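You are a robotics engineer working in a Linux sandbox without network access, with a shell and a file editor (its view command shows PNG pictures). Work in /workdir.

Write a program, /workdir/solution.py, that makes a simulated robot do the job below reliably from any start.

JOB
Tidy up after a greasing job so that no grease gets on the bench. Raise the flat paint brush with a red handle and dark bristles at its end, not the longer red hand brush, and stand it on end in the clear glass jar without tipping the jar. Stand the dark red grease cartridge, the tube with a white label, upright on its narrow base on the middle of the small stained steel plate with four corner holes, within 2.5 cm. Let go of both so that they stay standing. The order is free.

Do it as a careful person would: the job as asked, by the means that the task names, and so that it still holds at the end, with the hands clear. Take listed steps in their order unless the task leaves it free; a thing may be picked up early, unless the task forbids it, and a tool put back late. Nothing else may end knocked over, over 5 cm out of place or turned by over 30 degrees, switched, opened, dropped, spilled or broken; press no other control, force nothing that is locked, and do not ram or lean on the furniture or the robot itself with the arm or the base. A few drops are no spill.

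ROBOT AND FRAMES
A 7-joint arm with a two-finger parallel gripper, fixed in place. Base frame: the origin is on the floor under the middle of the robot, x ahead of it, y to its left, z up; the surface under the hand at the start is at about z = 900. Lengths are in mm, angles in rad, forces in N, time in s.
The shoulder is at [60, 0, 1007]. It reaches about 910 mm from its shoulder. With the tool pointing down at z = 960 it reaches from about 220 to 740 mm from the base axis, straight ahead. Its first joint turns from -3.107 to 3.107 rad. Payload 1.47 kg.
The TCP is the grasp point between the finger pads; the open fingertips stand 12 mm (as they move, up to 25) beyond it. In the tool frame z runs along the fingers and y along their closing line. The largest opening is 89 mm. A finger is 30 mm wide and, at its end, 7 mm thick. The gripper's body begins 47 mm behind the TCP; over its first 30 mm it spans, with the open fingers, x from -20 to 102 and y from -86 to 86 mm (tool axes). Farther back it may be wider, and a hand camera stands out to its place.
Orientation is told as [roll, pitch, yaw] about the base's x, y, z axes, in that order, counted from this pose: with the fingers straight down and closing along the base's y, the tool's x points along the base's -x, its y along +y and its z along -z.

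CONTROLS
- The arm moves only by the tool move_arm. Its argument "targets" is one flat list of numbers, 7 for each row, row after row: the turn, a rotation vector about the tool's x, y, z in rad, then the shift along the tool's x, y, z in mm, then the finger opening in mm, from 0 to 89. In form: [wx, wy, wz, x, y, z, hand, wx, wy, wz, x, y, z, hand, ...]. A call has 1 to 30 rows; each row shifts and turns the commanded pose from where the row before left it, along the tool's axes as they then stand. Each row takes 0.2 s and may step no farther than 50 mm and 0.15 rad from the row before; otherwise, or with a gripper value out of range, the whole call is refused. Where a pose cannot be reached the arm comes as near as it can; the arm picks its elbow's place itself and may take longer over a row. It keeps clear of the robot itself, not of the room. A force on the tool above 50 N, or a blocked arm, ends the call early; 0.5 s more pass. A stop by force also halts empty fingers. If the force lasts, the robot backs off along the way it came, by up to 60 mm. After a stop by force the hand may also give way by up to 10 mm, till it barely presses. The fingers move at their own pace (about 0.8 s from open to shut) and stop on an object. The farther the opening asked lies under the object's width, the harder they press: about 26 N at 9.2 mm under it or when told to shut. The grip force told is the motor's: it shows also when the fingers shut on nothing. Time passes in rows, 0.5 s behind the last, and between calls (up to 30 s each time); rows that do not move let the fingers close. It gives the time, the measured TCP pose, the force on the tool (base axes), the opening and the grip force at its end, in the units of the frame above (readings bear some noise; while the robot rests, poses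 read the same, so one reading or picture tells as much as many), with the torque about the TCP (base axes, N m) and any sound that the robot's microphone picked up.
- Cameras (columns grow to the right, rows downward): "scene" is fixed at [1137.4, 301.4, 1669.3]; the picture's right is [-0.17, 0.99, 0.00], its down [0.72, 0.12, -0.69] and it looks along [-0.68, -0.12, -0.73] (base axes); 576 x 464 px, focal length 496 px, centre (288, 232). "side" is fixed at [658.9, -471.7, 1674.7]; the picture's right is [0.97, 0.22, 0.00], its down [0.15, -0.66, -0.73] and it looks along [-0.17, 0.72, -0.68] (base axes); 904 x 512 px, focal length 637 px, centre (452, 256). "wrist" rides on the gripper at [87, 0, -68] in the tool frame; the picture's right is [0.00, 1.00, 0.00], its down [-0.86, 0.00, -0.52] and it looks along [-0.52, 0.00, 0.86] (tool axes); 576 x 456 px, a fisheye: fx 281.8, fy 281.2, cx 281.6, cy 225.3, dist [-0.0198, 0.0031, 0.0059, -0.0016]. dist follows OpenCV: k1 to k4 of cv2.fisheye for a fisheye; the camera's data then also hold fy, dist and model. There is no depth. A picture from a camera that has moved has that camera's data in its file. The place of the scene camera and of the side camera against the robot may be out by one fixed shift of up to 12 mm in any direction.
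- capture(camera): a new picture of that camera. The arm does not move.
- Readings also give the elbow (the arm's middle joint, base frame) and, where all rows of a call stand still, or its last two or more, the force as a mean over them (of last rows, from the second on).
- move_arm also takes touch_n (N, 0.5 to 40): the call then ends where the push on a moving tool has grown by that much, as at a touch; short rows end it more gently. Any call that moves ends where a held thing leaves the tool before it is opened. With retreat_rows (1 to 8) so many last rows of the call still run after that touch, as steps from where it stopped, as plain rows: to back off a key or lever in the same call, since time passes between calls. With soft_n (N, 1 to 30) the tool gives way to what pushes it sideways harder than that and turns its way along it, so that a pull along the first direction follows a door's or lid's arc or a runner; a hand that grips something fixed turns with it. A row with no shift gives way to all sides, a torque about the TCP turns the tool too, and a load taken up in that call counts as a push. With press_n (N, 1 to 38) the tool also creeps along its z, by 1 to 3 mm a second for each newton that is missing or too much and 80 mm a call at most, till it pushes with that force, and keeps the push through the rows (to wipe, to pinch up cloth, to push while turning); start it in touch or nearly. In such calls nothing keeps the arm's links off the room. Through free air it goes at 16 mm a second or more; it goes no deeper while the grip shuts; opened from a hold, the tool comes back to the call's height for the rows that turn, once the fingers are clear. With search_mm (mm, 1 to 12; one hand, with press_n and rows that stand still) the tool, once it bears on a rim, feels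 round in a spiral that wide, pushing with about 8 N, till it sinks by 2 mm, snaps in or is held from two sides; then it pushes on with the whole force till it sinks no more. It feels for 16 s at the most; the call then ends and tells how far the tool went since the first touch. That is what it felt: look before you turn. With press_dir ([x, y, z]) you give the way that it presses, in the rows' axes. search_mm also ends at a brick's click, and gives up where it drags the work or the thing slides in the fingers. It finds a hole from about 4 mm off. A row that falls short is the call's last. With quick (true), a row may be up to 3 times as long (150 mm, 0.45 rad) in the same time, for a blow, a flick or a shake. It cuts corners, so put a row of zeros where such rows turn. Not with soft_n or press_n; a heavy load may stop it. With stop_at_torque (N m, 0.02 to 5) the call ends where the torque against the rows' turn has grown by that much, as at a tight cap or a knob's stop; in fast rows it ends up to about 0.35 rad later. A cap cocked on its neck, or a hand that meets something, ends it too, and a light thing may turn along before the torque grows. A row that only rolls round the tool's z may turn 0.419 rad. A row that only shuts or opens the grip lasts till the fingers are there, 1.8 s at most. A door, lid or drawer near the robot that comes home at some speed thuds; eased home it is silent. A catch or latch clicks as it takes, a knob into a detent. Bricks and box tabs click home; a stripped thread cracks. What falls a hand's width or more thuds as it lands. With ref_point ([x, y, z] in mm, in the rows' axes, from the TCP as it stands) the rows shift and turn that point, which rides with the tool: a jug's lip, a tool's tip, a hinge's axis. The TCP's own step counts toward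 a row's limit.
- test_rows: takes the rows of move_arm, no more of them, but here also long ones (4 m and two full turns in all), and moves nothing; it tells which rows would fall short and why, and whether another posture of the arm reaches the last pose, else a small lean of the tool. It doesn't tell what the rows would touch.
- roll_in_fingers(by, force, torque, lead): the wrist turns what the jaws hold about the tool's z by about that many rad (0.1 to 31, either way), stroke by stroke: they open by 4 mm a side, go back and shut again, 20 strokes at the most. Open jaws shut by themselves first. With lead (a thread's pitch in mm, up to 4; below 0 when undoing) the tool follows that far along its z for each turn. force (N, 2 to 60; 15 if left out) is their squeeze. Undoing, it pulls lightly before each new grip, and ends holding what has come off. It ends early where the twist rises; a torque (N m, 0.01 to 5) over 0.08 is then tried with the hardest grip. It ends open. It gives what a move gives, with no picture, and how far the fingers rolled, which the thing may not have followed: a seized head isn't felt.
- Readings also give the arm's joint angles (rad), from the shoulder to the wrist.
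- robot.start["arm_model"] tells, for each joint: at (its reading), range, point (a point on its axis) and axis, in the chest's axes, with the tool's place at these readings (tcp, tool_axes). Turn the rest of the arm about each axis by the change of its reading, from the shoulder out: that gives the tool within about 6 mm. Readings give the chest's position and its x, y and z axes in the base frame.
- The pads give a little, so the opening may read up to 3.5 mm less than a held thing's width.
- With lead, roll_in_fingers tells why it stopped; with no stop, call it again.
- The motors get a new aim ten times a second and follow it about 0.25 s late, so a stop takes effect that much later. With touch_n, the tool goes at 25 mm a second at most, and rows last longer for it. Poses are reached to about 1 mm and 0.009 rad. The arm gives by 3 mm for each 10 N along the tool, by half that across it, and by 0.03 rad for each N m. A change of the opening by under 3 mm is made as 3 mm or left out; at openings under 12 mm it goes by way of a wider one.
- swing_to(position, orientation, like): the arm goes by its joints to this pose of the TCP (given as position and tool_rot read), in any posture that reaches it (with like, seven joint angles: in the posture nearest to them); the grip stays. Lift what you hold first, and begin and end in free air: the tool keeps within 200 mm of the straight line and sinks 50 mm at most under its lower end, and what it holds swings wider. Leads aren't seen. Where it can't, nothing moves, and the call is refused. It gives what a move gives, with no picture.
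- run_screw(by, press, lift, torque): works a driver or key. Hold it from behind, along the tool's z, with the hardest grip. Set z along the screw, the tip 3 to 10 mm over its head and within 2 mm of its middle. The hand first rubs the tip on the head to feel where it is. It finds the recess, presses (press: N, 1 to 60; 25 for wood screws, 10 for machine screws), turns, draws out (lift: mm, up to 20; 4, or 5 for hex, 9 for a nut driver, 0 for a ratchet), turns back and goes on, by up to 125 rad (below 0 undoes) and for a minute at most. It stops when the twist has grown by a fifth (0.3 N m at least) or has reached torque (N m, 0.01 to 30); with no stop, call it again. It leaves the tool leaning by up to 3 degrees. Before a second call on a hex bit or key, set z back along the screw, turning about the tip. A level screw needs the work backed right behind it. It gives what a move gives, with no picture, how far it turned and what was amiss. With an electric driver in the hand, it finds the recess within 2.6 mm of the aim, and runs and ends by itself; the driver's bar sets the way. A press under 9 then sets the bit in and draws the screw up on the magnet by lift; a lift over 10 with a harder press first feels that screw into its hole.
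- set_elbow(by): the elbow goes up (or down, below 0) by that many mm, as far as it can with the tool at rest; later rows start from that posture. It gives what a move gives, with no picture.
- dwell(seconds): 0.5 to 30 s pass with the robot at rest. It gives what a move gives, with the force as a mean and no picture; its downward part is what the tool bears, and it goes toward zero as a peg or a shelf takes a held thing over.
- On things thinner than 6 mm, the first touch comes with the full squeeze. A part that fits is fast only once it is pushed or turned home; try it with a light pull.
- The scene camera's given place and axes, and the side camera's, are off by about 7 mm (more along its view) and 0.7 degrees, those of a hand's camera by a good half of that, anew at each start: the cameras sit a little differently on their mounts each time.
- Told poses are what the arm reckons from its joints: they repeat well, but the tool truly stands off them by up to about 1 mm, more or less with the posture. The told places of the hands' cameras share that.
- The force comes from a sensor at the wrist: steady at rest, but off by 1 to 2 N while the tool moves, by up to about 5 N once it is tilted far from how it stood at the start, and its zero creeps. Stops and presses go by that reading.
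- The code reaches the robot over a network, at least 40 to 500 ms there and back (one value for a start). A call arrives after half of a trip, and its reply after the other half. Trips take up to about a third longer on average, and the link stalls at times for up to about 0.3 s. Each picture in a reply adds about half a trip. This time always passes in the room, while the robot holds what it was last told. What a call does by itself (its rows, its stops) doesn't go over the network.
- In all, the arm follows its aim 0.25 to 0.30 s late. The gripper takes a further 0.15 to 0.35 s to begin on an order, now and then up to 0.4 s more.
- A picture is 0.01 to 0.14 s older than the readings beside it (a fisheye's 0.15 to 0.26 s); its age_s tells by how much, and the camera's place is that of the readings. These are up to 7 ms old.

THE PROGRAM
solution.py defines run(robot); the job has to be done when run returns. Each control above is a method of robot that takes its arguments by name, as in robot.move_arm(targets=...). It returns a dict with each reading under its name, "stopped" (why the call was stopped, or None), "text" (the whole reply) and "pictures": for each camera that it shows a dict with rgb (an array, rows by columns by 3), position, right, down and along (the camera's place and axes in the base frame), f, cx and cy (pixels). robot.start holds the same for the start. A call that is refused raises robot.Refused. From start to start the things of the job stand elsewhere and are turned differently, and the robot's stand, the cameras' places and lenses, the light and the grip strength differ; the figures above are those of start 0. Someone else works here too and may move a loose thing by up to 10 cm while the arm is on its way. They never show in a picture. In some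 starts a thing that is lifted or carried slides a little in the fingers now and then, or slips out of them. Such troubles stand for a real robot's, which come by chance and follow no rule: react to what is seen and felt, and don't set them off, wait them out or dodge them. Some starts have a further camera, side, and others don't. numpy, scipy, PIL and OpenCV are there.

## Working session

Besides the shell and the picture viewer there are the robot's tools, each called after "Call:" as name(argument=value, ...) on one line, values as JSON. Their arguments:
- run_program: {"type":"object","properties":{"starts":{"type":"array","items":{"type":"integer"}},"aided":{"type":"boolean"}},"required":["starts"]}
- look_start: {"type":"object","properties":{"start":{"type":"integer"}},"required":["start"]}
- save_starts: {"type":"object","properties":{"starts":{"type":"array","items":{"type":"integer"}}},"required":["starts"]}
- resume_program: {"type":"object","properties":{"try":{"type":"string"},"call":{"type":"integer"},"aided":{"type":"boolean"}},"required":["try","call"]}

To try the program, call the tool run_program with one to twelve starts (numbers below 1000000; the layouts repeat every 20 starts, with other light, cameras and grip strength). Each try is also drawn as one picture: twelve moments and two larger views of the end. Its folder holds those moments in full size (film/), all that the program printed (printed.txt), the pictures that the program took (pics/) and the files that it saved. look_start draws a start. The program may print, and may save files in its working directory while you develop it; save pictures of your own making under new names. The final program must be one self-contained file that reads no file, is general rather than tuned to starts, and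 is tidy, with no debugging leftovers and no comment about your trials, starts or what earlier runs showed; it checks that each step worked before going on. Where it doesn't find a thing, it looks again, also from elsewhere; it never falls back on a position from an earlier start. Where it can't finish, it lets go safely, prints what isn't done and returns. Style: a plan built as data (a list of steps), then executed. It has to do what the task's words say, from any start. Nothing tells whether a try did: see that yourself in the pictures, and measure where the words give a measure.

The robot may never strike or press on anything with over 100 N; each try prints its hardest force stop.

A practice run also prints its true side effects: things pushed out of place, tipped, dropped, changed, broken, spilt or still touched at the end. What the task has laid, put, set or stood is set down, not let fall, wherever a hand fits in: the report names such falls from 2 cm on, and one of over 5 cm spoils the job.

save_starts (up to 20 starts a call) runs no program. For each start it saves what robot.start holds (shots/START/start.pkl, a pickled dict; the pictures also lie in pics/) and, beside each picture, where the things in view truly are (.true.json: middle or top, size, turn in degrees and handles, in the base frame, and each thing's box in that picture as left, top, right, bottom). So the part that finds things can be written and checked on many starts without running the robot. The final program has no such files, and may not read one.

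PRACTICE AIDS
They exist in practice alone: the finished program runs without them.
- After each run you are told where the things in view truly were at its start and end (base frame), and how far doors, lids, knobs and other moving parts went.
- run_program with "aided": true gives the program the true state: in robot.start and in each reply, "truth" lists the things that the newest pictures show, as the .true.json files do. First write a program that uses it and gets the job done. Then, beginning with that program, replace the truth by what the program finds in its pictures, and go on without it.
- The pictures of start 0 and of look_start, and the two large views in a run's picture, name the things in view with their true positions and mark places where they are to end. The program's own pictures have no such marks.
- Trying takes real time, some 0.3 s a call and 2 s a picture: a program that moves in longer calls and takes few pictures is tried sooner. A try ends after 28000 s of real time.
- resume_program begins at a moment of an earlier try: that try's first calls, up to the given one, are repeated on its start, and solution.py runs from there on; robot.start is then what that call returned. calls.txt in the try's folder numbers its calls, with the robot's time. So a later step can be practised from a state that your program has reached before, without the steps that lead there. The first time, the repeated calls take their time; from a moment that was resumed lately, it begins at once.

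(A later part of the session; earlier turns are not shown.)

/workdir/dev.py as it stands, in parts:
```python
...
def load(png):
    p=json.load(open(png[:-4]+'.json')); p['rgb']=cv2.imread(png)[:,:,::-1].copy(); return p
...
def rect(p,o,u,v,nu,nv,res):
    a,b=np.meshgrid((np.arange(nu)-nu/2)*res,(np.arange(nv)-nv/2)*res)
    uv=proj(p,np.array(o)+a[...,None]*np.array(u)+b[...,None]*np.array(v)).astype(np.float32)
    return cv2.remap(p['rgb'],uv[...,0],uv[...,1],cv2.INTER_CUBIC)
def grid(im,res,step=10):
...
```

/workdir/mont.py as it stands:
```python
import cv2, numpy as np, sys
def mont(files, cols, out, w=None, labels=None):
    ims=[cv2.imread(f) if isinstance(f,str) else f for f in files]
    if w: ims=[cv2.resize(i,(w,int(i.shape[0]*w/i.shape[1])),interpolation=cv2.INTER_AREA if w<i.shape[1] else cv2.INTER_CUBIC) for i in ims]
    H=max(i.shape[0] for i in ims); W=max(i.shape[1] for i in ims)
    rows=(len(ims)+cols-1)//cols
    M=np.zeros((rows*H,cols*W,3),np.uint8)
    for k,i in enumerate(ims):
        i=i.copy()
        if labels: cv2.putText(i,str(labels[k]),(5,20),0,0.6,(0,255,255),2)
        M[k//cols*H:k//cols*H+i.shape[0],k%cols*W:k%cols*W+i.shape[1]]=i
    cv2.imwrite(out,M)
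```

View /workdir/view/a.png

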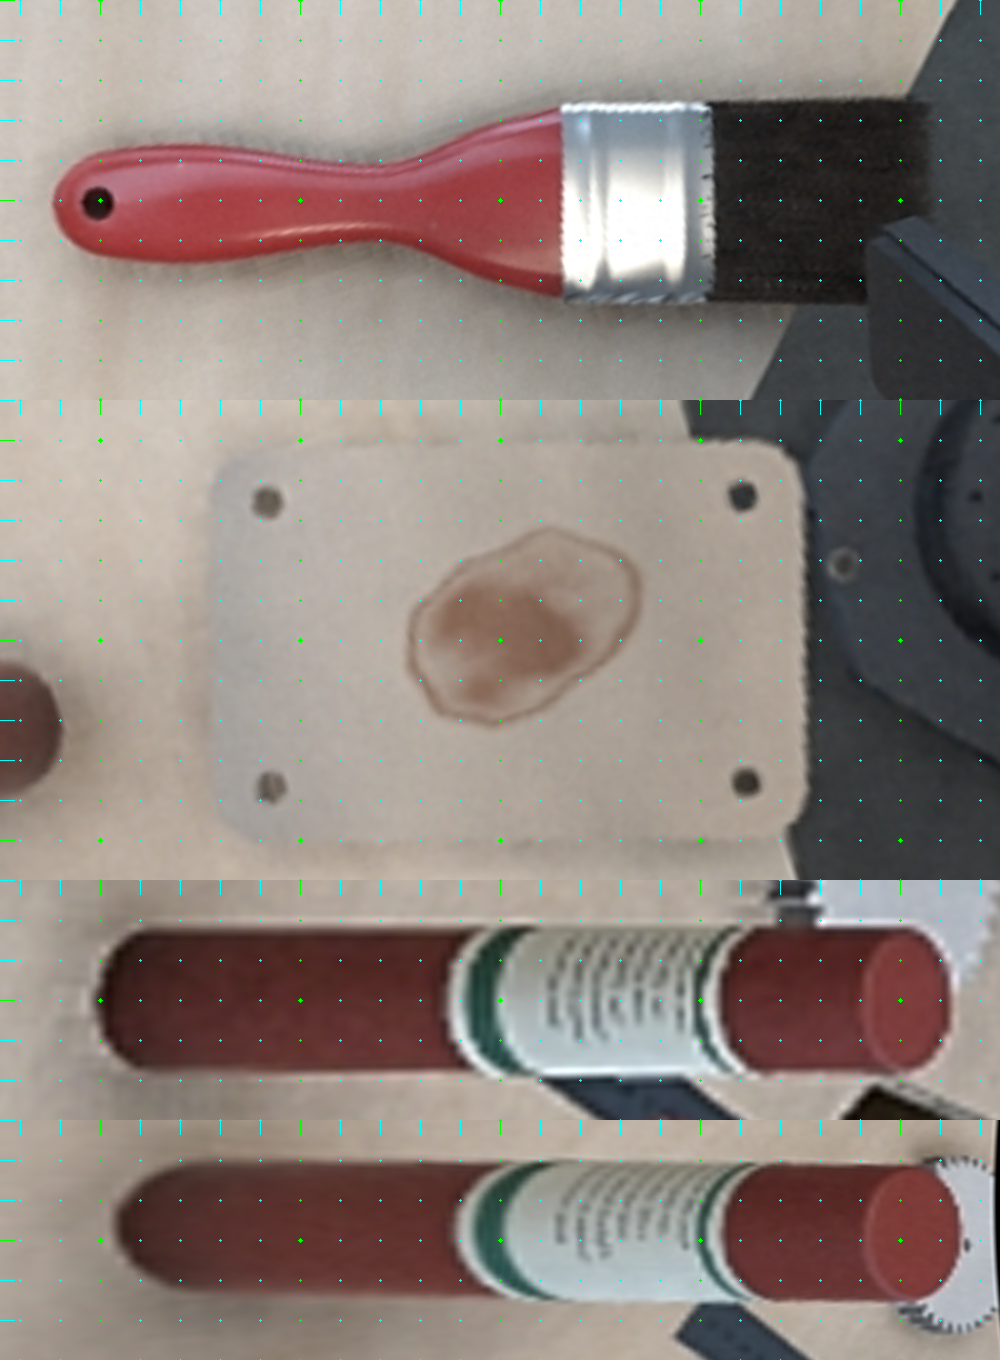

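```bash
cd /workdir; cat > solution.py <<'E'
import numpy as np, warnings
from scipy.spatial.transform import Rotation as Rot
UP=np.array([0,0,1.]); SH=np.array([60,0,1007.])
def rv(v): return Rot.from_rotvec(v).as_matrix()
def rot_of(rpy): return Rot.from_euler('xyz',rpy).as_matrix()@np.diag([-1.,1.,-1.])
def wrap(a): return (a+np.pi)%(2*np.pi)-np.pi
def dirv(a): return np.array([np.cos(a),np.sin(a),0])
def az(p): return np.arctan2(p[1]-SH[1],p[0]-SH[0])
def att(spin,lean=(0,0,0)): return rv(np.cross(lean,UP))@rv(spin*UP)@np.diag([1.,-1,-1])
def split(R):
    z=R[:,2]; h=z*[1,1,0]; n=np.linalg.norm(h); lean=h/max(n,1e-9)*np.arctan2(n,-z[2])
    x=rv(-np.cross(lean,UP))@R[:,0]
    return np.arctan2(x[1],x[0]),lean
def stretch(p,R):
    d=p-247*R[:,2]-SH; a=d@R[:,2]
    return np.hypot(a,np.linalg.norm(d-a*R[:,2])-76)
def reach_att(p,spin,t0=0):
    for t in np.arange(t0,1.2,.02):
        R=att(spin,t*dirv(az(p)))
        if stretch(p,R)<630: break
    return R
def run(robot):
    st={'r':robot.start,'gap':89}; T={}
    def note(r,tag):
        for o in r['truth']: T[o['name']]=o
        p=np.array(st['r']['position']); R=rot_of(st['r']['tool_rot'])
        s=f"{tag:10s} t={st['r']['t']} p={p} gap={st['r']['finger_gap']} gf={st['r']['gripper_force']} F={st['r']['ft_force']} M={st['r']['wrist_torque']} q={st['r']['joint angles']} stop={r['stopped']}"
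        for n in ('paint brush','brush jar','grease cartridge','steel plate'):
            o=T[n]; key=(o['centre'],o['yaw'],o['tilt'])
            if st.get(n)!=key: s+=f"\n      {n}: {key} in hand {np.round(R.T@(np.array(o['centre'])-p),1)}"+(f" h {np.round(R.T@(np.array(o['handles'][0])-p),1)}" if 'handles' in o else '')
            st[n]=key
        extra=[k for k in r if k not in ('stopped','text','t','position','tool_rot','ft_force','wrist_torque','finger_gap','gripper_force','joint angles','elbow',"joints allow a turn about the tool's z of",'chest position','chest axes','truth','pictures','arm_model','taken')]
        print(s,{k:r[k] for k in extra})
    def pose(): return np.array(st['r']['position']),rot_of(st['r']['tool_rot'])
    def go(tag,p1,R1=None,step=40,turn=.12,**k):
        p0,Ra=pose(); p1=np.array(p1,float); R1=Ra if R1 is None else R1
        s0,l0=split(Ra); s1,l1=split(R1)
        g=az(p0)-st['r']['joint angles'][6]; s0=g+wrap(s0-g)
        s1=az(p1)+wrap(s1-az(p1))
        n=max(1,int(np.ceil(max(np.linalg.norm(p1-p0)/step,(abs(s1-s0)+np.linalg.norm(l1-l0))/turn))))
        u=np.linspace(0,1,n+1); rows=[]; p,R=p0,Ra
        for a in u[1:]:
            q=p0+a*(p1-p0); Q=att(s0+a*(s1-s0),l0+a*(l1-l0))
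            rows.append([*Rot.from_matrix(R.T@Q).as_rotvec(),*(R.T@(q-p)),st['gap']]); p,R=q,Q
        while rows:
            st['r']=robot.move_arm(targets=[float(v) for row in rows[:30] for v in row],**k); rows=rows[30:]
            if st['r']['stopped']: break
        note(st['r'],tag)
    def grip(g):
        st['gap']=g; st['r']=robot.move_arm(targets=[0,0,0,0,0,0,g]); note(st['r'],f'grip{g}')
    def cap(c='wrist'):
        r=robot.capture(camera=c)
        for o in r['truth']: T[o['name']]=o
    def C(n): return np.array(T[n]['centre'])
    def at(p,z): return np.array([p[0],p[1],z])
    def look(n,z):
        a=az(C(n)); go('look',at(C(n)-40*dirv(a),z),att(a,.54*dirv(a))); cap()
    note(robot.start,'start')
    look('brush jar',1180); look('paint brush',1100)
    for z in (1000,927):
        b=dirv(np.radians(T['paint brush']['yaw'])); g=at(C('paint brush')-33*b,927)
        R=reach_att(at(g,960),np.arctan2(-b[1],-b[0]))
        st['gap']=55
        go('over',g+(z-927)*UP if z<950 else g-73*R[:,2],reach_att(at(g,1000),np.arctan2(-b[1],-b[0])) if z>950 else R); cap()
    grip(0); cap()
    p,R=pose(); bh=R.T@b; nh=R.T@UP; tip=R.T@(C('paint brush')+110*b-p)
    go('lift',at(p,960),step=15); cap()
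    j=C('brush jar'); h=az(j)+1.2
    m=p+(at(j,p[2])-p)*0.2
    go('turn',at(m,1090),att(h),step=25); cap()
    Rp=np.column_stack([-UP,-dirv(h),np.cross(-UP,-dirv(h))])@np.column_stack([bh,nh,np.cross(bh,nh)]).T
    go('upend',at(m,1170),Rp,step=25); cap()
    j=C('brush jar'); go('near',at(j-70*dirv(h),1020)-Rp@tip,Rp,step=25); cap(); cap('scene')
    j=C('brush jar'); go('above',at(j,1010)-Rp@tip,Rp,step=25); cap()
    j=C('brush jar'); go('in',at(j,930)-Rp@tip,Rp,step=15); cap()
    go('touch',at(j,895)-Rp@tip,Rp,step=3,touch_n=2); cap()
    grip(60); p,R=pose(); go('back',p-70*dirv(h),R,step=20); cap()
    go('up',at(pose()[0],1220))
    go('level',pose()[0],att(az(pose()[0])+.5))
    st['gap']=89
    look('steel plate',1200); look('grease cartridge',1200)
    c=C('grease cartridge'); R=reach_att(at(c,1130),az(c))
    go('over',at(c,1130),R); cap()
    c=C('grease cartridge'); go('down',at(c,1062),R,step=20); cap()
    grip(0); cap()
    p,R=pose(); go('lift',at(p,1095),step=15); cap()
    pl=C('steel plate'); R=rv(UP*(az(pl)-az(c)))@R
    go('carry',at(pl,1095),R,step=25); cap()
    pl=C('steel plate'); go('low',at(pl,1080),R,step=25)
    go('touch',at(pl,1050),R,step=3,touch_n=2); cap()
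    grip(89); go('up',at(pl,1200),R); cap()
E
```

```text
(no output)
```

Call:
run_program(starts=[0,8], aided=true)

```text
start 0: the program ran to its end; ended at 74 s after 50 calls; force stops 0; side effects: none; picture: runs/003_start0/film.png
truly, at the start (base frame, mm): paint brush middle [739.0, 15.0, 908.0], turned -107.0 degrees; brush jar middle [556.0, 231.0, 945.0], turned -72.0 degrees; grease cartridge middle [462.0, 446.0, 995.0], turned -124.0 degrees; steel plate middle [361.0, 357.0, 902.0], turned -148.0 degrees; hand brush middle [578.0, 451.0, 939.0], turned -45.0 degrees
truly, at the end (base frame, mm): paint brush middle [762.0, 20.0, 908.0], turned -108.0 degrees; brush jar middle [556.0, 231.0, 945.0], turned -72.0 degrees; grease cartridge middle [361.0, 357.0, 1000.0], turned -122.0 degrees; steel plate middle [361.0, 357.0, 902.0], turned -148.0 degrees; hand brush middle [578.0, 451.0, 939.0], turned -45.0 degrees; screwdriver middle [621.0, 518.0, 906.0], turned -73.0 degrees
truly, parts that move: test key slides from 0 (shut) to 2 (open) mm: -0 at the start, -0 to -0 on the way, -0 at the end; flux remover bottle trigger turns from 0 (shut) to 20 (open) degrees: -0 at the start, -0 to -0 on the way, -0 at the end; brass insert slides from 0 (shut) to 6 (open) mm: 0 at the start, 0 to 0 on the way, 0 at the end
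6.4 1199.2] gap=88.8 gf=0.1 F=[0.6, -0.1, -0.4] M=[0.04, 0.04, 0.06] q=[-0.112, -0.733, 0.599, 2.051, 0.632, 1.229, -0.475] stop=None {}
look       t=54.3 p=[ 435.2  417.2 1200.2] gap=88.8 gf=0.1 F=[0.3, 0.0, 0.0] M=[0.02, 0.01, 0.01] q=[-0.429, -0.239, 1.103, 1.677, 0.318, 1.045, -0.206] stop=None {}
over       t=56.6 p=[ 461.6  446.2 1130.7] gap=88.8 gf=0.0 F=[0.6, -0.1, 1.0] M=[0.02, 0.08, 0.0] q=[0.333, 0.66, 1.033, 0.885, -0.59, 1.773, 0.255] stop=None {}
down       t=58.7 p=[ 462.   446.  1060.9] gap=88.8 gf=0.0 F=[0.2, -0.2, 0.6] M=[0.02, 0.03, 0.01] q=[0.157, 0.606, 1.061, 1.236, -0.538, 1.524, 0.293] stop=None {}
grip0      t=61.6 p=[ 462.1  445.9 1061.1] gap=36.4 gf=26.1 F=[0.5, -0.3, 0.4] M=[0.02, 0.07, 0.0] q=[0.157, 0.606, 1.061, 1.236, -0.536, 1.524, 0.291] stop=None {'mean force': [0.43, -0.15, 0.41]}
lift       t=63.5 p=[ 461.3  445.9 1094.8] gap=36.4 gf=25.4 F=[0.3, 0.1, -2.0] M=[-0.01, 0.04, 0.0] q=[0.227, 0.613, 1.038, 1.098, -0.538, 1.63, 0.272] stop=None
      grease cartridge: ([461.0, 446.0, 1029.0], -124.0, 0) in hand [-3.9 -0.3 65.7] {}
carry      t=66.0 p=[ 361.6  356.2 1095.3] gap=36.4 gf=26.6 F=[0.2, -0.1, -1.8] M=[0.01, 0.03, 0.01] q=[-0.459, -0.257, 1.169, 1.773, 0.246, 1.419, -0.195] stop=None
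      grease cartridge: ([362.0, 356.0, 1029.0], -122.0, 0) in hand [-3.6  0.3 66.2] {}
low        t=67.4 p=[ 360.5  357.7 1079.7] gap=36.4 gf=26.3 F=[0.0, -0.2, -1.5] M=[0.03, -0.01, -0.01] q=[-0.447, -0.265, 1.164, 1.822, 0.255, 1.375, -0.199] stop=None
      grease cartridge: ([361.0, 357.0, 1013.0], -122.0, 0) in hand [-4.   0.7 66.6] {}
touch      t=69.5 p=[ 361.4  357.1 1066.6] gap=36.4 gf=25.6 F=[0.2, 0.2, -1.9] M=[-0.02, 0.03, 0.0] q=[-0.435, -0.269, 1.155, 1.866, 0.267, 1.335, -0.208] stop=stopped in row 7: the force on the tool changed by as much as was asked; the commanded pose now lies on the row's line, as far along as the tool got
      grease cartridge: ([361.0, 357.0, 1000.0], -122.0, 0) in hand [-4.4  0.1 66.5] {'stopped in row 7': "the force on the tool changed by as much as was asked; the commanded pose now lies on the row's line, as far along as the tool got"}
grip89     t=71.5 p=[ 361.5  356.3 1066.2] gap=88.8 gf=0.1 F=[0.2, -0.2, 0.2] M=[0.03, 0.03, 0.0] q=[-0.431, -0.272, 1.15, 1.869, 0.271, 1.332, -0.211] stop=None {'mean force': [0.2, -0.03, -0.32]}
up         t=73.9 p=[ 360.8  358.3 1199.9] gap=88.8 gf=0.0 F=[0.2, -0.2, 0.0] M=[0.03, 0.02, 0.0] q=[-0.433, 0.075, 1.381, 1.356, -0.082, 1.716, 0.063] stop=None {}

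start 8: the program ran to its end; ended at 79 s after 50 calls; force stops 0; side effects: none; picture: runs/003_start8/film.png
truly, at the start (base frame, mm): paint brush middle [622.0, 167.0, 908.0], turned -28.0 degrees; brush jar middle [471.0, 304.0, 945.0], turned -90.0 degrees; grease cartridge middle [180.0, 763.0, 995.0], turned 81.0 degrees; steel plate middle [283.0, 487.0, 902.0], turned 36.0 degrees; hand brush middle [543.0, 486.0, 939.0], turned -45.0 degrees
truly, at the end (base frame, mm): paint brush middle [600.0, 167.0, 908.0], turned -39.0 degrees; brush jar middle [471.0, 304.0, 945.0], turned -90.0 degrees; grease cartridge middle [284.0, 486.0, 1000.0], turned 65.0 degrees; steel plate middle [283.0, 487.0, 902.0], turned 36.0 degrees; hand brush middle [543.0, 486.0, 939.0], turned -45.0 degrees; drive gear middle [321.0, 746.0, 907.0], turned -45.0 degrees; screwdriver middle [586.0, 554.0, 906.0], turned -73.0 degrees; servo horn middle [261.0, 858.0, 958.0], turned to 22.0 degrees (shut -70.0, open 70.0)
truly, parts that move: test key slides from 0 (shut) to 2 (open) mm: -0 at the start, -0 to -0 on the way, -0 at the end; flux remover bottle trigger turns from 0 (shut) to 20 (open) degrees: -0 at the start, -0 to -0 on the way, -0 at the end; servo horn turns from -70 (shut) to 70 (open) degrees: 22 at the start, 22 to 22 on the way, 22 at the end; sweep key slides from 0 (shut) to 2 (open) mm: -0 at the start, -0 to -0 on the way, -0 at the end; servo dial turns from 0 (shut) to 120 (open) degrees: 0 at the start, 0 to 0 on the way, 0 at the end; servo tester switch slides from 0 (shut) to 10 (open) mm: 0 at the start, 0 to 0 on the way, 0 at the end; output key slides from 0 (shut) to 2 (open) mm: -0 at the start, -0 to -0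 on the way, -0 at the end; supply switch slides from 0 (shut) to 10 (open) mm: -0 at the start, -0 to -0 on the way, -0 at the end
[0.02, 0.0, 0.02] q=[1.253, 0.848, 0.785, 0.377, -0.696, 1.464, 0.127] stop=None {'out of reach, approached as far as the arm can': 'row 8 (row 8: the arm is stretched; short by 5.0 mm and 0.0 rad)'}
over       t=59.7 p=[ 178.4  763.7 1128.3] gap=88.4 gf=0.2 F=[-0.4, -0.4, -0.6] M=[0.08, -0.08, -0.01] q=[1.037, 0.785, 0.812, 0.873, -0.679, 1.033, 0.237] stop=None {}
down       t=62.0 p=[ 180.1  763.1 1061.9] gap=88.4 gf=0.1 F=[-0.5, -0.7, 0.2] M=[0.03, -0.09, -0.02] q=[0.944, 0.75, 0.787, 1.145, -0.705, 0.815, 0.326] stop=None {}
grip0      t=65.0 p=[ 179.9  763.1 1062.1] gap=36.8 gf=27.4 F=[-0.3, -0.3, 0.2] M=[-0.01, -0.07, 0.0] q=[0.944, 0.75, 0.787, 1.143, -0.705, 0.815, 0.326] stop=None {'mean force': [-0.25, -0.42, 0.15]}
lift       t=67.0 p=[ 180.2  762.6 1094.5] gap=36.8 gf=27.7 F=[-0.3, -0.6, -2.3] M=[0.04, -0.07, -0.01] q=[0.976, 0.749, 0.794, 1.045, -0.679, 0.902, 0.288] stop=None
      grease cartridge: ([180.0, 763.0, 1027.0], 81.0, 0) in hand [-40.1  -0.3  54.3] {}
carry      t=70.8 p=[ 281.6  486.7 1095.6] gap=36.8 gf=26.5 F=[-0.3, -0.6, -1.8] M=[0.03, -0.08, 0.0] q=[0.29, -0.353, 0.777, 2.183, 0.468, 0.599, -0.33] stop=None
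      grease cartridge: ([281.0, 486.0, 1028.0], 65.0, 1) in hand [-41.4  -0.4  53.4] {}
low        t=72.5 p=[ 283.   487.3 1080.4] gap=36.8 gf=26.7 F=[-0.5, 0.0, -1.7] M=[-0.05, -0.1, -0.04] q=[0.29, -0.332, 0.789, 2.208, 0.468, 0.564, -0.332] stop=None
      grease cartridge: ([282.0, 486.0, 1013.0], 65.0, 1) in hand [-41.5  -0.1  53.1] {}
touch      t=74.7 p=[ 283.2  487.4 1067.7] gap=36.8 gf=27.3 F=[0.1, -0.3, 0.3] M=[0.05, -0.1, 0.01] q=[0.29, -0.321, 0.805, 2.239, 0.463, 0.518, -0.33] stop=stopped in row 6: the force on the tool changed by as much as was asked; the commanded pose now lies on the row's line, as far along as the tool got
      grease cartridge: ([283.0, 486.0, 1000.0], 65.0, 1) in hand [-41.6   0.1  53.5] {'stopped in row 6': "the force on the tool changed by as much as was asked; the commanded pose now lies on the row's line, as far along as the tool got"}
grip89     t=76.8 p=[ 283.2  487.4 1067.7] gap=88.7 gf=0.0 F=[-0.2, -0.3, 0.2] M=[0.0, -0.06, 0.01] q=[0.29, -0.321, 0.805, 2.238, 0.461, 0.518, -0.33] stop=None
      grease cartridge: ([284.0, 486.0, 1000.0], 65.0, 0) in hand [-41.2   1.   53.7] {'mean force': [-0.21, -0.46, 0.11]}
up         t=78.7 p=[ 283.6  486.2 1200.4] gap=88.7 gf=0.0 F=[-0.1, -0.5, 0.1] M=[0.02, -0.06, 0.01] q=[0.264, -0.349, 0.717, 1.89, 0.382, 0.895, -0.257] stop=None {}
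```

```bash
cd /workdir; head -24 runs/003_start0/printed.txt | cut -c1-330; echo; head -20 runs/003_start8/printed.txt | cut -c1-330;  python3 -c "
from mont import *; import glob
mont(sorted(glob.glob('runs/003_start8/pics/*wrist.png'))[2:11],3,'view/a.png')"
```

```text
start      t=0.0 p=[ 376.6  269.1 1204.6] gap=88.8 gf=0.2 F=[0.0, 0.0, 0.0] M=[0.0, 0.0, 0.0] q=[0.731, -0.105, -0.024, 1.464, -0.002, 1.785, -2.436] stop=None
      paint brush: ([739.0, 15.0, 908.0], -107.0, 0) in hand [-362.5 -254.2  296.4] h [-381.6 -192.3  296.2]
      brush jar: ([556.0, 231.0, 945.0], -72.0, 0) in hand [-179.8  -37.9  259.3]
      grease cartridge: ([462.0, 446.0, 995.0], -124.0, 0) in hand [-86.2 177.1 209.1]
      steel plate: ([361.0, 357.0, 902.0], -148.0, 0) in hand [ 14.8  88.5 302.5] {}
look       t=6.4 p=[ 519.4  213.1 1179.9] gap=88.8 gf=0.1 F=[0.0, 0.2, -0.1] M=[-0.03, -0.03, -0.02] q=[0.353, -0.29, 0.068, 1.941, 0.031, 0.949, -0.024] stop=None {}
look       t=9.9 p=[ 699.3   15.1 1100.5] gap=88.8 gf=0.2 F=[0.0, 0.2, -0.2] M=[-0.05, -0.02, -0.03] q=[0.143, 0.154, -0.131, 1.684, 0.035, 0.764, -0.019] stop=None {}
over       t=13.9 p=[ 742.8   46.9 1000.5] gap=54.8 gf=0.1 F=[-0.1, 0.3, 0.0] M=[-0.05, -0.02, -0.01] q=[0.037, 0.712, 0.058, 0.962, -0.038, 1.349, -1.19] stop=None {}
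over       t=15.6 p=[749.6  45.7 931.5] gap=55.6 gf=1.3 F=[0.1, 0.3, 5.5] M=[-0.12, -0.16, -0.01] q=[0.037, 0.773, 0.056, 1.049, -0.049, 1.229, -1.185] stop=None
      paint brush: ([789.0, 15.0, 908.0], -97.0, 3) in hand [-18.5  44.5  27. ] h [44.1 33.7 27.7] {}
grip0      t=17.6 p=[750.2  45.  936.6] gap=0.0 gf=20.0 F=[0.4, -0.5, 10.6] M=[-0.17, 0.0, -0.03] q=[0.037, 0.771, 0.054, 1.038, -0.049, 1.239, -1.185] stop=None
      paint brush: ([763.0, 20.0, 908.0], -108.0, 3) in hand [-20.9  16.9  29.7] h [43.3 18.  31.5] {'mean force': [0.47, -0.11, 8.66]}
lift       t=19.2 p=[748.9  45.7 948.5] gap=0.0 gf=19.4 F=[-0.1, 0.1, -0.5] M=[-0.02, -0.02, 0.0] q=[0.035, 0.785, 0.059, 0.976, -0.045, 1.302, -1.189] stop=None
      paint brush: ([762.0, 20.0, 908.0], -108.0, 0) in hand [-21.8  17.   41.3] h [42.  17.4 43. ] {}
turn       t=21.6 p=[ 722.    71.6 1047. ] gap=0.0 gf=19.7 F=[0.2, 0.2, -0.1] M=[-0.03, 0.02, 0.0] q=[0.093, 0.972, 0.086, 0.339, -0.075, 1.803, -1.4] stop=None {'out of reach, approached as far as the arm can': 'row 5 (row 5: the arm is stretched; short by 4.0 mm and 0.017 rad)'}
upend      t=26.4 p=[ 711.7   81.9 1168.2] gap=0.0 gf=20.2 F=[0.0, 0.1, -0.1] M=[0.11, -0.07, 0.02] q=[-0.607, 0.852, 0.67, 1.04, 1.098, 1.578, -1.747] stop=None {}
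near       t=29.2 p=[ 542.1  130.6 1150.3] gap=0.0 gf=19.9 F=[0.5, 0.2, 0.4] M=[0.05, -0.07, 0.1] q=[-0.979, 0.182, 0.764, 1.97, 1.386, 1.688, -2.098] stop=None {}
above      t=31.5 p=[ 537.6  201.3 1140.5] gap=0.0 gf=19.5 F=[-0.1, -0.1, -0.1] M=[0.11, -0.06, 0.01] q=[-0.885, 0.136, 0.82, 2.044, 1.484, 1.571, -2.126] stop=None {}
in         t=34.8 p=[ 539.1  200.3 1061.2] gap=0.0 gf=20.0 F=[-0.1, 0.3, -0.1] M=[0.11, -0.07, 0.0] q=[-0.822, 0.302, 0.785, 2.096, 1.408, 1.475, -2.3] stop=None {}
touch      t=38.5 p=[ 537.1  202.1 1024.3] gap=0.0 gf=19.7 F=[0.4, 0.4, 0.2] M=[0.09, -0.07, 0.08] q=[-0.792, 0.375, 0.763, 2.122, 1.389, 1.428, -2.379] stop=None {}
grip60     t=40.8 p=[ 537.3  201.9 1024.4] gap=59.6 gf=0.1 F=[0.1, 0.2, -0.1] M=[0.12, -0.07, 0.04] q=[-0.794, 0.375, 0.763, 2.122, 1.389, 1.428, -2.379] stop=None {'mean force': [0.16, 0.23, -0.14]}
back       t=42.4 p=[ 542.1  132.  1024.7] gap=59.6 gf=0.0 F=[-0.1, 0.1, -0.2] M=[0.13, -0.06, 0.01] q=[-0.871, 0.408, 0.686, 2.058, 1.274, 1.546, -2.347] stop=None {}
up         t=44.6 p=[ 542.   132.8 1219.7] gap=59.6 gf=0.2 F=[0.1, -0.1, -0.2] M=[0.14, -0.07, 0.04] q=[-0.937, 0.086, 0.7, 1.88, 1.463, 1.752, -1.943] stop=None {}
level      t=49.4 p=[ 542.8  132.2 1220. ] gap=59.6 gf=0.1 F=[-0.2, 0.0, 0.2] M=[0.0, -0.02, 0.0] q=[-0.262, 0.356, 0.822, 0.925, -0.278, 1.955, -0.347] stop=None {}

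start      t=0.0 p=[ 295.6  198.4 1180.9] gap=88.7 gf=0.1 F=[0.0, 0.0, 0.0] M=[0.0, 0.0, 0.0] q=[0.855, -0.492, -0.101, 1.878, -0.049, 1.752, -2.384] stop=None
      paint brush: ([622.0, 167.0, 908.0], -28.0, 0) in hand [-326.3  -32.1  272.9] h [-269.4   -1.9  272.9]
      brush jar: ([471.0, 304.0, 945.0], -90.0, 0) in hand [-175.6  105.2  235.9]
      grease cartridge: ([180.0, 763.0, 995.0], 81.0, 0) in hand [114.5 564.8 185.9]
      steel plate: ([283.0, 487.0, 902.0], 36.0, 0) in hand [ 12.  288.6 278.9] {}
look       t=6.1 p=[ 439.4  280.3 1179.7] gap=88.7 gf=0.0 F=[-0.2, -0.7, 0.2] M=[0.07, -0.08, 0.04] q=[0.33, -0.419, 0.236, 2.037, 0.157, 0.977, -0.113] stop=None {}
look       t=8.8 p=[ 584.1  155.6 1101. ] gap=88.7 gf=0.1 F=[0.1, -0.7, 0.2] M=[0.07, -0.02, 0.04] q=[0.147, -0.164, 0.133, 2.046, 0.038, 0.717, -0.033] stop=None {}
over       t=15.3 p=[592.9 181.3 999.4] gap=54.8 gf=0.1 F=[-0.1, -0.3, -0.3] M=[0.05, -0.02, 0.0] q=[0.152, 0.305, 0.209, 1.566, -0.065, 1.278, -2.279] stop=None {}
over       t=17.1 p=[592.6 182.6 927.5] gap=54.8 gf=0.0 F=[0.0, -0.1, 0.3] M=[0.01, -0.01, 0.0] q=[0.15, 0.349, 0.208, 1.712, -0.079, 1.089, -2.265] stop=None {}
grip0      t=19.3 p=[592.3 182.6 927.3] gap=28.4 gf=27.4 F=[0.1, -0.1, 0.0] M=[0.0, 0.0, 0.01] q=[0.15, 0.349, 0.208, 1.714, -0.079, 1.087, -2.265] stop=None
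      paint brush: ([622.0, 167.0, 908.0], -27.0, 0) in hand [-33.5   0.3  19.3] h [30.9 -0.2 19.3] {'mean force': [0.04, 0.04, 0.02]}
lift       t=21.4 p=[592.7 183.1 960. ] gap=28.4 gf=27.2 F=[0.3, -0.3, -1.1] M=[0.05, 0.05, 0.01] q=[0.148, 0.325, 0.215, 1.651, -0.072, 1.173, -2.271] stop=None
      paint brush: ([622.0, 167.0, 941.0], -27.0, 0) in hand [-33.5  -0.3  18.9] h [30.9 -0.8 20.1] {}
turn       t=23.7 p=[ 577.   198.6 1041.2] gap=0.0 gf=22.6 F=[-0.1, 0.0, 0.1] M=[0.0, -0.02, 0.01] q=[0.215, 0.265, 0.18, 1.497, -0.047, 1.382, -1.747] stop=stopped in row 5: the held thing left the tool; the commanded pose is now the measured one
      paint brush: ([600.0, 167.0, 908.0], -39.0, 0) in hand [-39.    2.2 133.2] h [ 22.3 -19.  133.2] {'stopped in row 5': 'the held thing left the tool; the commanded pose is now the measured one'}
upend      t=28.4 p=[ 567.5  206.4 1169.6] gap=0.0 gf=22.7 F=[-0.2, -0.9, 0.3] M=[-0.08, -0.01, -0.07] q=[-0.297, 0.405, 0.257, 1.562, 1.349, 1.836, -1.962] stop=None {}
near       t=30.7 p=[ 494.4  218.1 1163.7] gap=0.0 gf=22.6 F=[-0.1, -0.8, 0.2] M=[-0.06, -0.01, -0.05] q=[-0.326, 0.159, 0.26, 1.895, 1.381, 1.85, -2.068] stop=None {}
above      t=33.3 p=[ 476.3  284.7 1153.7] gap=0.0 gf=23.0 F=[-0.2, -1.3, -0.1] M=[-0.04, -0.01, -0.08] q=[-0.239, 0.112, 0.326, 1.983, 1.452, 1.714, -2.091] stop=None {}
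in         t=36.0 p=[ 476.   285.7 1072.8] gap=0.0 gf=22.7 F=[-0.3, -0.6, -0.3] M=[-0.02, 0.01, -0.08] q=[-0.22, 0.223, 0.323, 2.053, 1.405, 1.656, -2.262] stop=None {}
touch      t=39.9 p=[ 475.5  285.8 1038. ] gap=0.0 gf=22.7 F=[-0.4, -0.8, -0.1] M=[-0.04, 0.0, -0.1] q=[-0.211, 0.286, 0.319, 2.068, 1.386, 1.63, -2.335] stop=None {}
```

View /workdir/view/a.png

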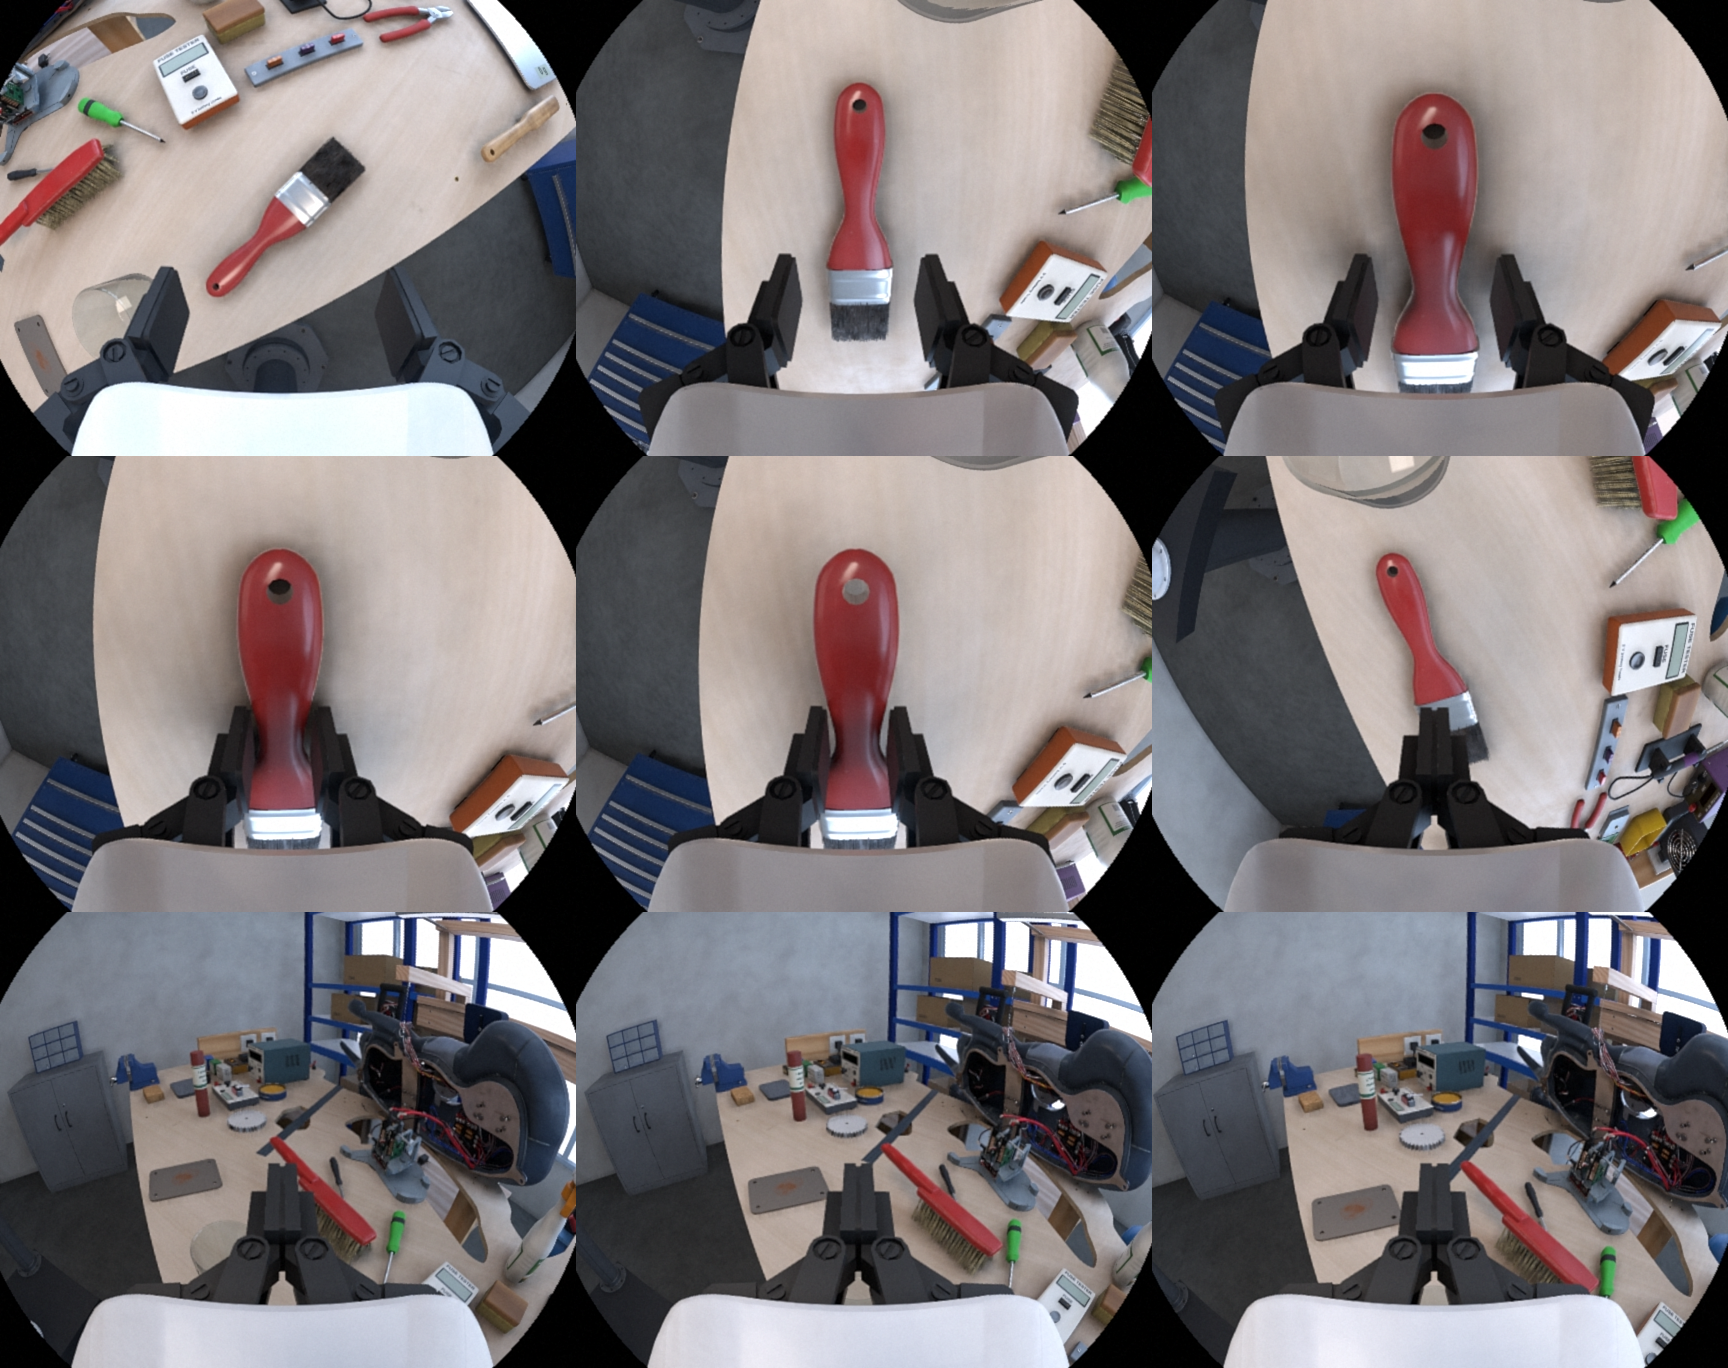

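Call:
save_starts(starts=[20,21,22,23,24,25,26,27,28,29,30,31,32,33,34,35,36,37,38,39])

```text
shots/20: start.pkl, pics/000_scene.true.json, pics/000_wrist.true.json, pics/000_side.true.json
shots/21: start.pkl, pics/000_scene.true.json, pics/000_wrist.true.json, pics/000_side.true.json
shots/22: start.pkl, pics/000_scene.true.json, pics/000_wrist.true.json, pics/000_side.true.json
shots/23: start.pkl, pics/000_scene.true.json, pics/000_wrist.true.json, pics/000_side.true.json
shots/24: start.pkl, pics/000_scene.true.json, pics/000_wrist.true.json, pics/000_side.true.json
shots/25: start.pkl, pics/000_scene.true.json, pics/000_wrist.true.json, pics/000_side.true.json
shots/26: start.pkl, pics/000_scene.true.json, pics/000_wrist.true.json, pics/000_side.true.json
shots/27: start.pkl, pics/000_scene.true.json, pics/000_wrist.true.json, pics/000_side.true.json
shots/28: start.pkl, pics/000_scene.true.json, pics/000_wrist.true.json, pics/000_side.true.json
shots/29: start.pkl, pics/000_scene.true.json, pics/000_wrist.true.json, pics/000_side.true.json
shots/30: start.pkl, pics/000_scene.true.json, pics/000_wrist.true.json, pics/000_side.true.json
shots/31: start.pkl, pics/000_scene.true.json, pics/000_wrist.true.json, pics/000_side.true.json
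shots/32: start.pkl, pics/000_scene.true.json, pics/000_wrist.true.json, pics/000_side.true.json
shots/33: start.pkl, pics/000_scene.true.json, pics/000_wrist.true.json, pics/000_side.true.json
shots/34: start.pkl, pics/000_scene.true.json, pics/000_wrist.true.json, pics/000_side.true.json
shots/35: start.pkl, pics/000_scene.true.json, pics/000_wrist.true.json, pics/000_side.true.json
shots/36: start.pkl, pics/000_scene.true.json, pics/000_wrist.true.json, pics/000_side.true.json
shots/37: start.pkl, pics/000_scene.true.json, pics/000_wrist.true.json, pics/000_side.true.json
shots/38: start.pkl, pics/000_scene.true.json, pics/000_wrist.true.json, pics/000_side.true.json
shots/39: start.pkl, pics/000_scene.true.json, pics/000_wrist.true.json, pics/000_side.true.json
```

```bash
cd /workdir; python3 -c "
from dev import *; import pickle
ims=[]
for s,c,u in ((0,'side',[1,0,0]),(15,'scene',[1,0,0]),(18,'scene',[0,1,0]),(5,'scene',[0,1,0])):
    d=pickle.load(open(f'shots/{s}/start.pkl','rb')); p=d['pictures'][c]
    ims.append(grid(rect(p,np.array(d['position'])+[0,0,100],u,[0,0,-1],440,600,.6),.6))
cv2.imwrite('view/a.png',np.hstack(ims))
for s in range(20):
    d=pickle.load(open(f'shots/{s}/start.pkl','rb')); print(s,d['pictures']['scene']['position'],d['pictures']['side']['position'],d['joint angles'])
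"
```

```text
0 [1137.4  301.4 1669.3] [ 658.9 -471.7 1674.7] [0.731, -0.105, -0.024, 1.464, -0.002, 1.785, -2.436]
1 [ 766.2 -327.9 1702.3] [ 792.5  716.6 1739.9] [0.798, -0.229, 0.003, 1.405, 0.0, 1.965, -2.34]
2 [1051.5  194.5 1701.1] [ 357.6 -486.  1697.2] [1.094, -0.339, -0.026, 1.388, -0.01, 2.093, -2.075]
3 [ 989.8   57.  1803.6] [1137.3  602.1 2074. ] [1.093, 0.0, 0.033, 1.281, -0.002, 1.864, -2.019]
4 [1084.3  460.2 1626.6] [ 388.9  990.9 1627.4] [1.538, -0.182, 0.01, 1.489, 0.002, 1.833, -1.592]
5 [-253.4  626.8 1574.3] [1202.9   99.  1572.5] [1.307, -0.38, -0.557, 1.522, -0.211, 1.939, -2.436]
6 [1187.3 -656.3 1788.9] [-169.6  697.8 1606.3] [-1.766, -0.691, 0.764, 1.567, 0.52, 2.051, 2.271]
7 [ 887.2 -134.2 1832.2] [ 615.5 -585.8 2113.8] [-0.723, -0.421, 0.227, 1.429, 0.108, 2.122, 2.684]
8 [ 854.6  171.6 1862.1] [ 800.6 -592.2 1837.7] [0.855, -0.492, -0.101, 1.878, -0.049, 1.752, -2.384]
9 [1200.4  276.5 1620.4] [ 673.4 -343.1 1833.1] [1.264, -0.337, 0.003, 1.665, -0.002, 1.813, -1.876]
10 [1084.3   73.1 1666.3] [ 498.  -468.3 1667.5] [0.845, -0.374, 0.042, 1.438, 0.017, 2.077, -2.25]
11 [ 897.8  748.4 1715.7] [1428.5  207.1 1809.4] [1.138, -0.471, -0.337, 1.491, -0.175, 2.094, -2.393]
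12 [1131.1 -135.8 1506.8] [-240.7  953.9 1674.8] [0.927, -0.241, -0.246, 1.41, -0.065, 1.965, -2.48]
13 [ 851.5   13.  1763.3] [  34.6  561.6 1763.2] [1.719, -0.67, -0.764, 1.532, -0.51, 2.066, -2.33]
14 [-388.   638.  1592.8] [  96.9 1047.  1592.9] [0.927, -0.4, 0.016, 1.504, 0.005, 2.035, -2.199]
15 [ 659.5 -547.  1673. ] [1094.8  178.1 1715.9] [1.009, -0.223, 0.009, 1.438, 0.002, 1.927, -2.124]
16 [ 945.4 -391.9 1566.1] [ 775.7  777.7 1566.8] [1.154, -0.632, -0.386, 1.756, -0.244, 1.97, -2.402]
17 [ 651.3 -350.6 1720.6] [1168.3  -87.4 1974.1] [1.183, -0.258, 0.009, 1.529, 0.005, 1.869, -1.955]
18 [1124.   276.8 1655.4] [-135.3 1052.1 1863.6] [0.649, -0.077, -0.052, 1.354, -0.003, 1.862, -2.545]
19 [-215.   694.5 1562.3] [9.2930e+02 1.0000e-01 1.6602e+03] [0.841, -0.403, 0.009, 1.501, 0.005, 2.046, -2.29]
```

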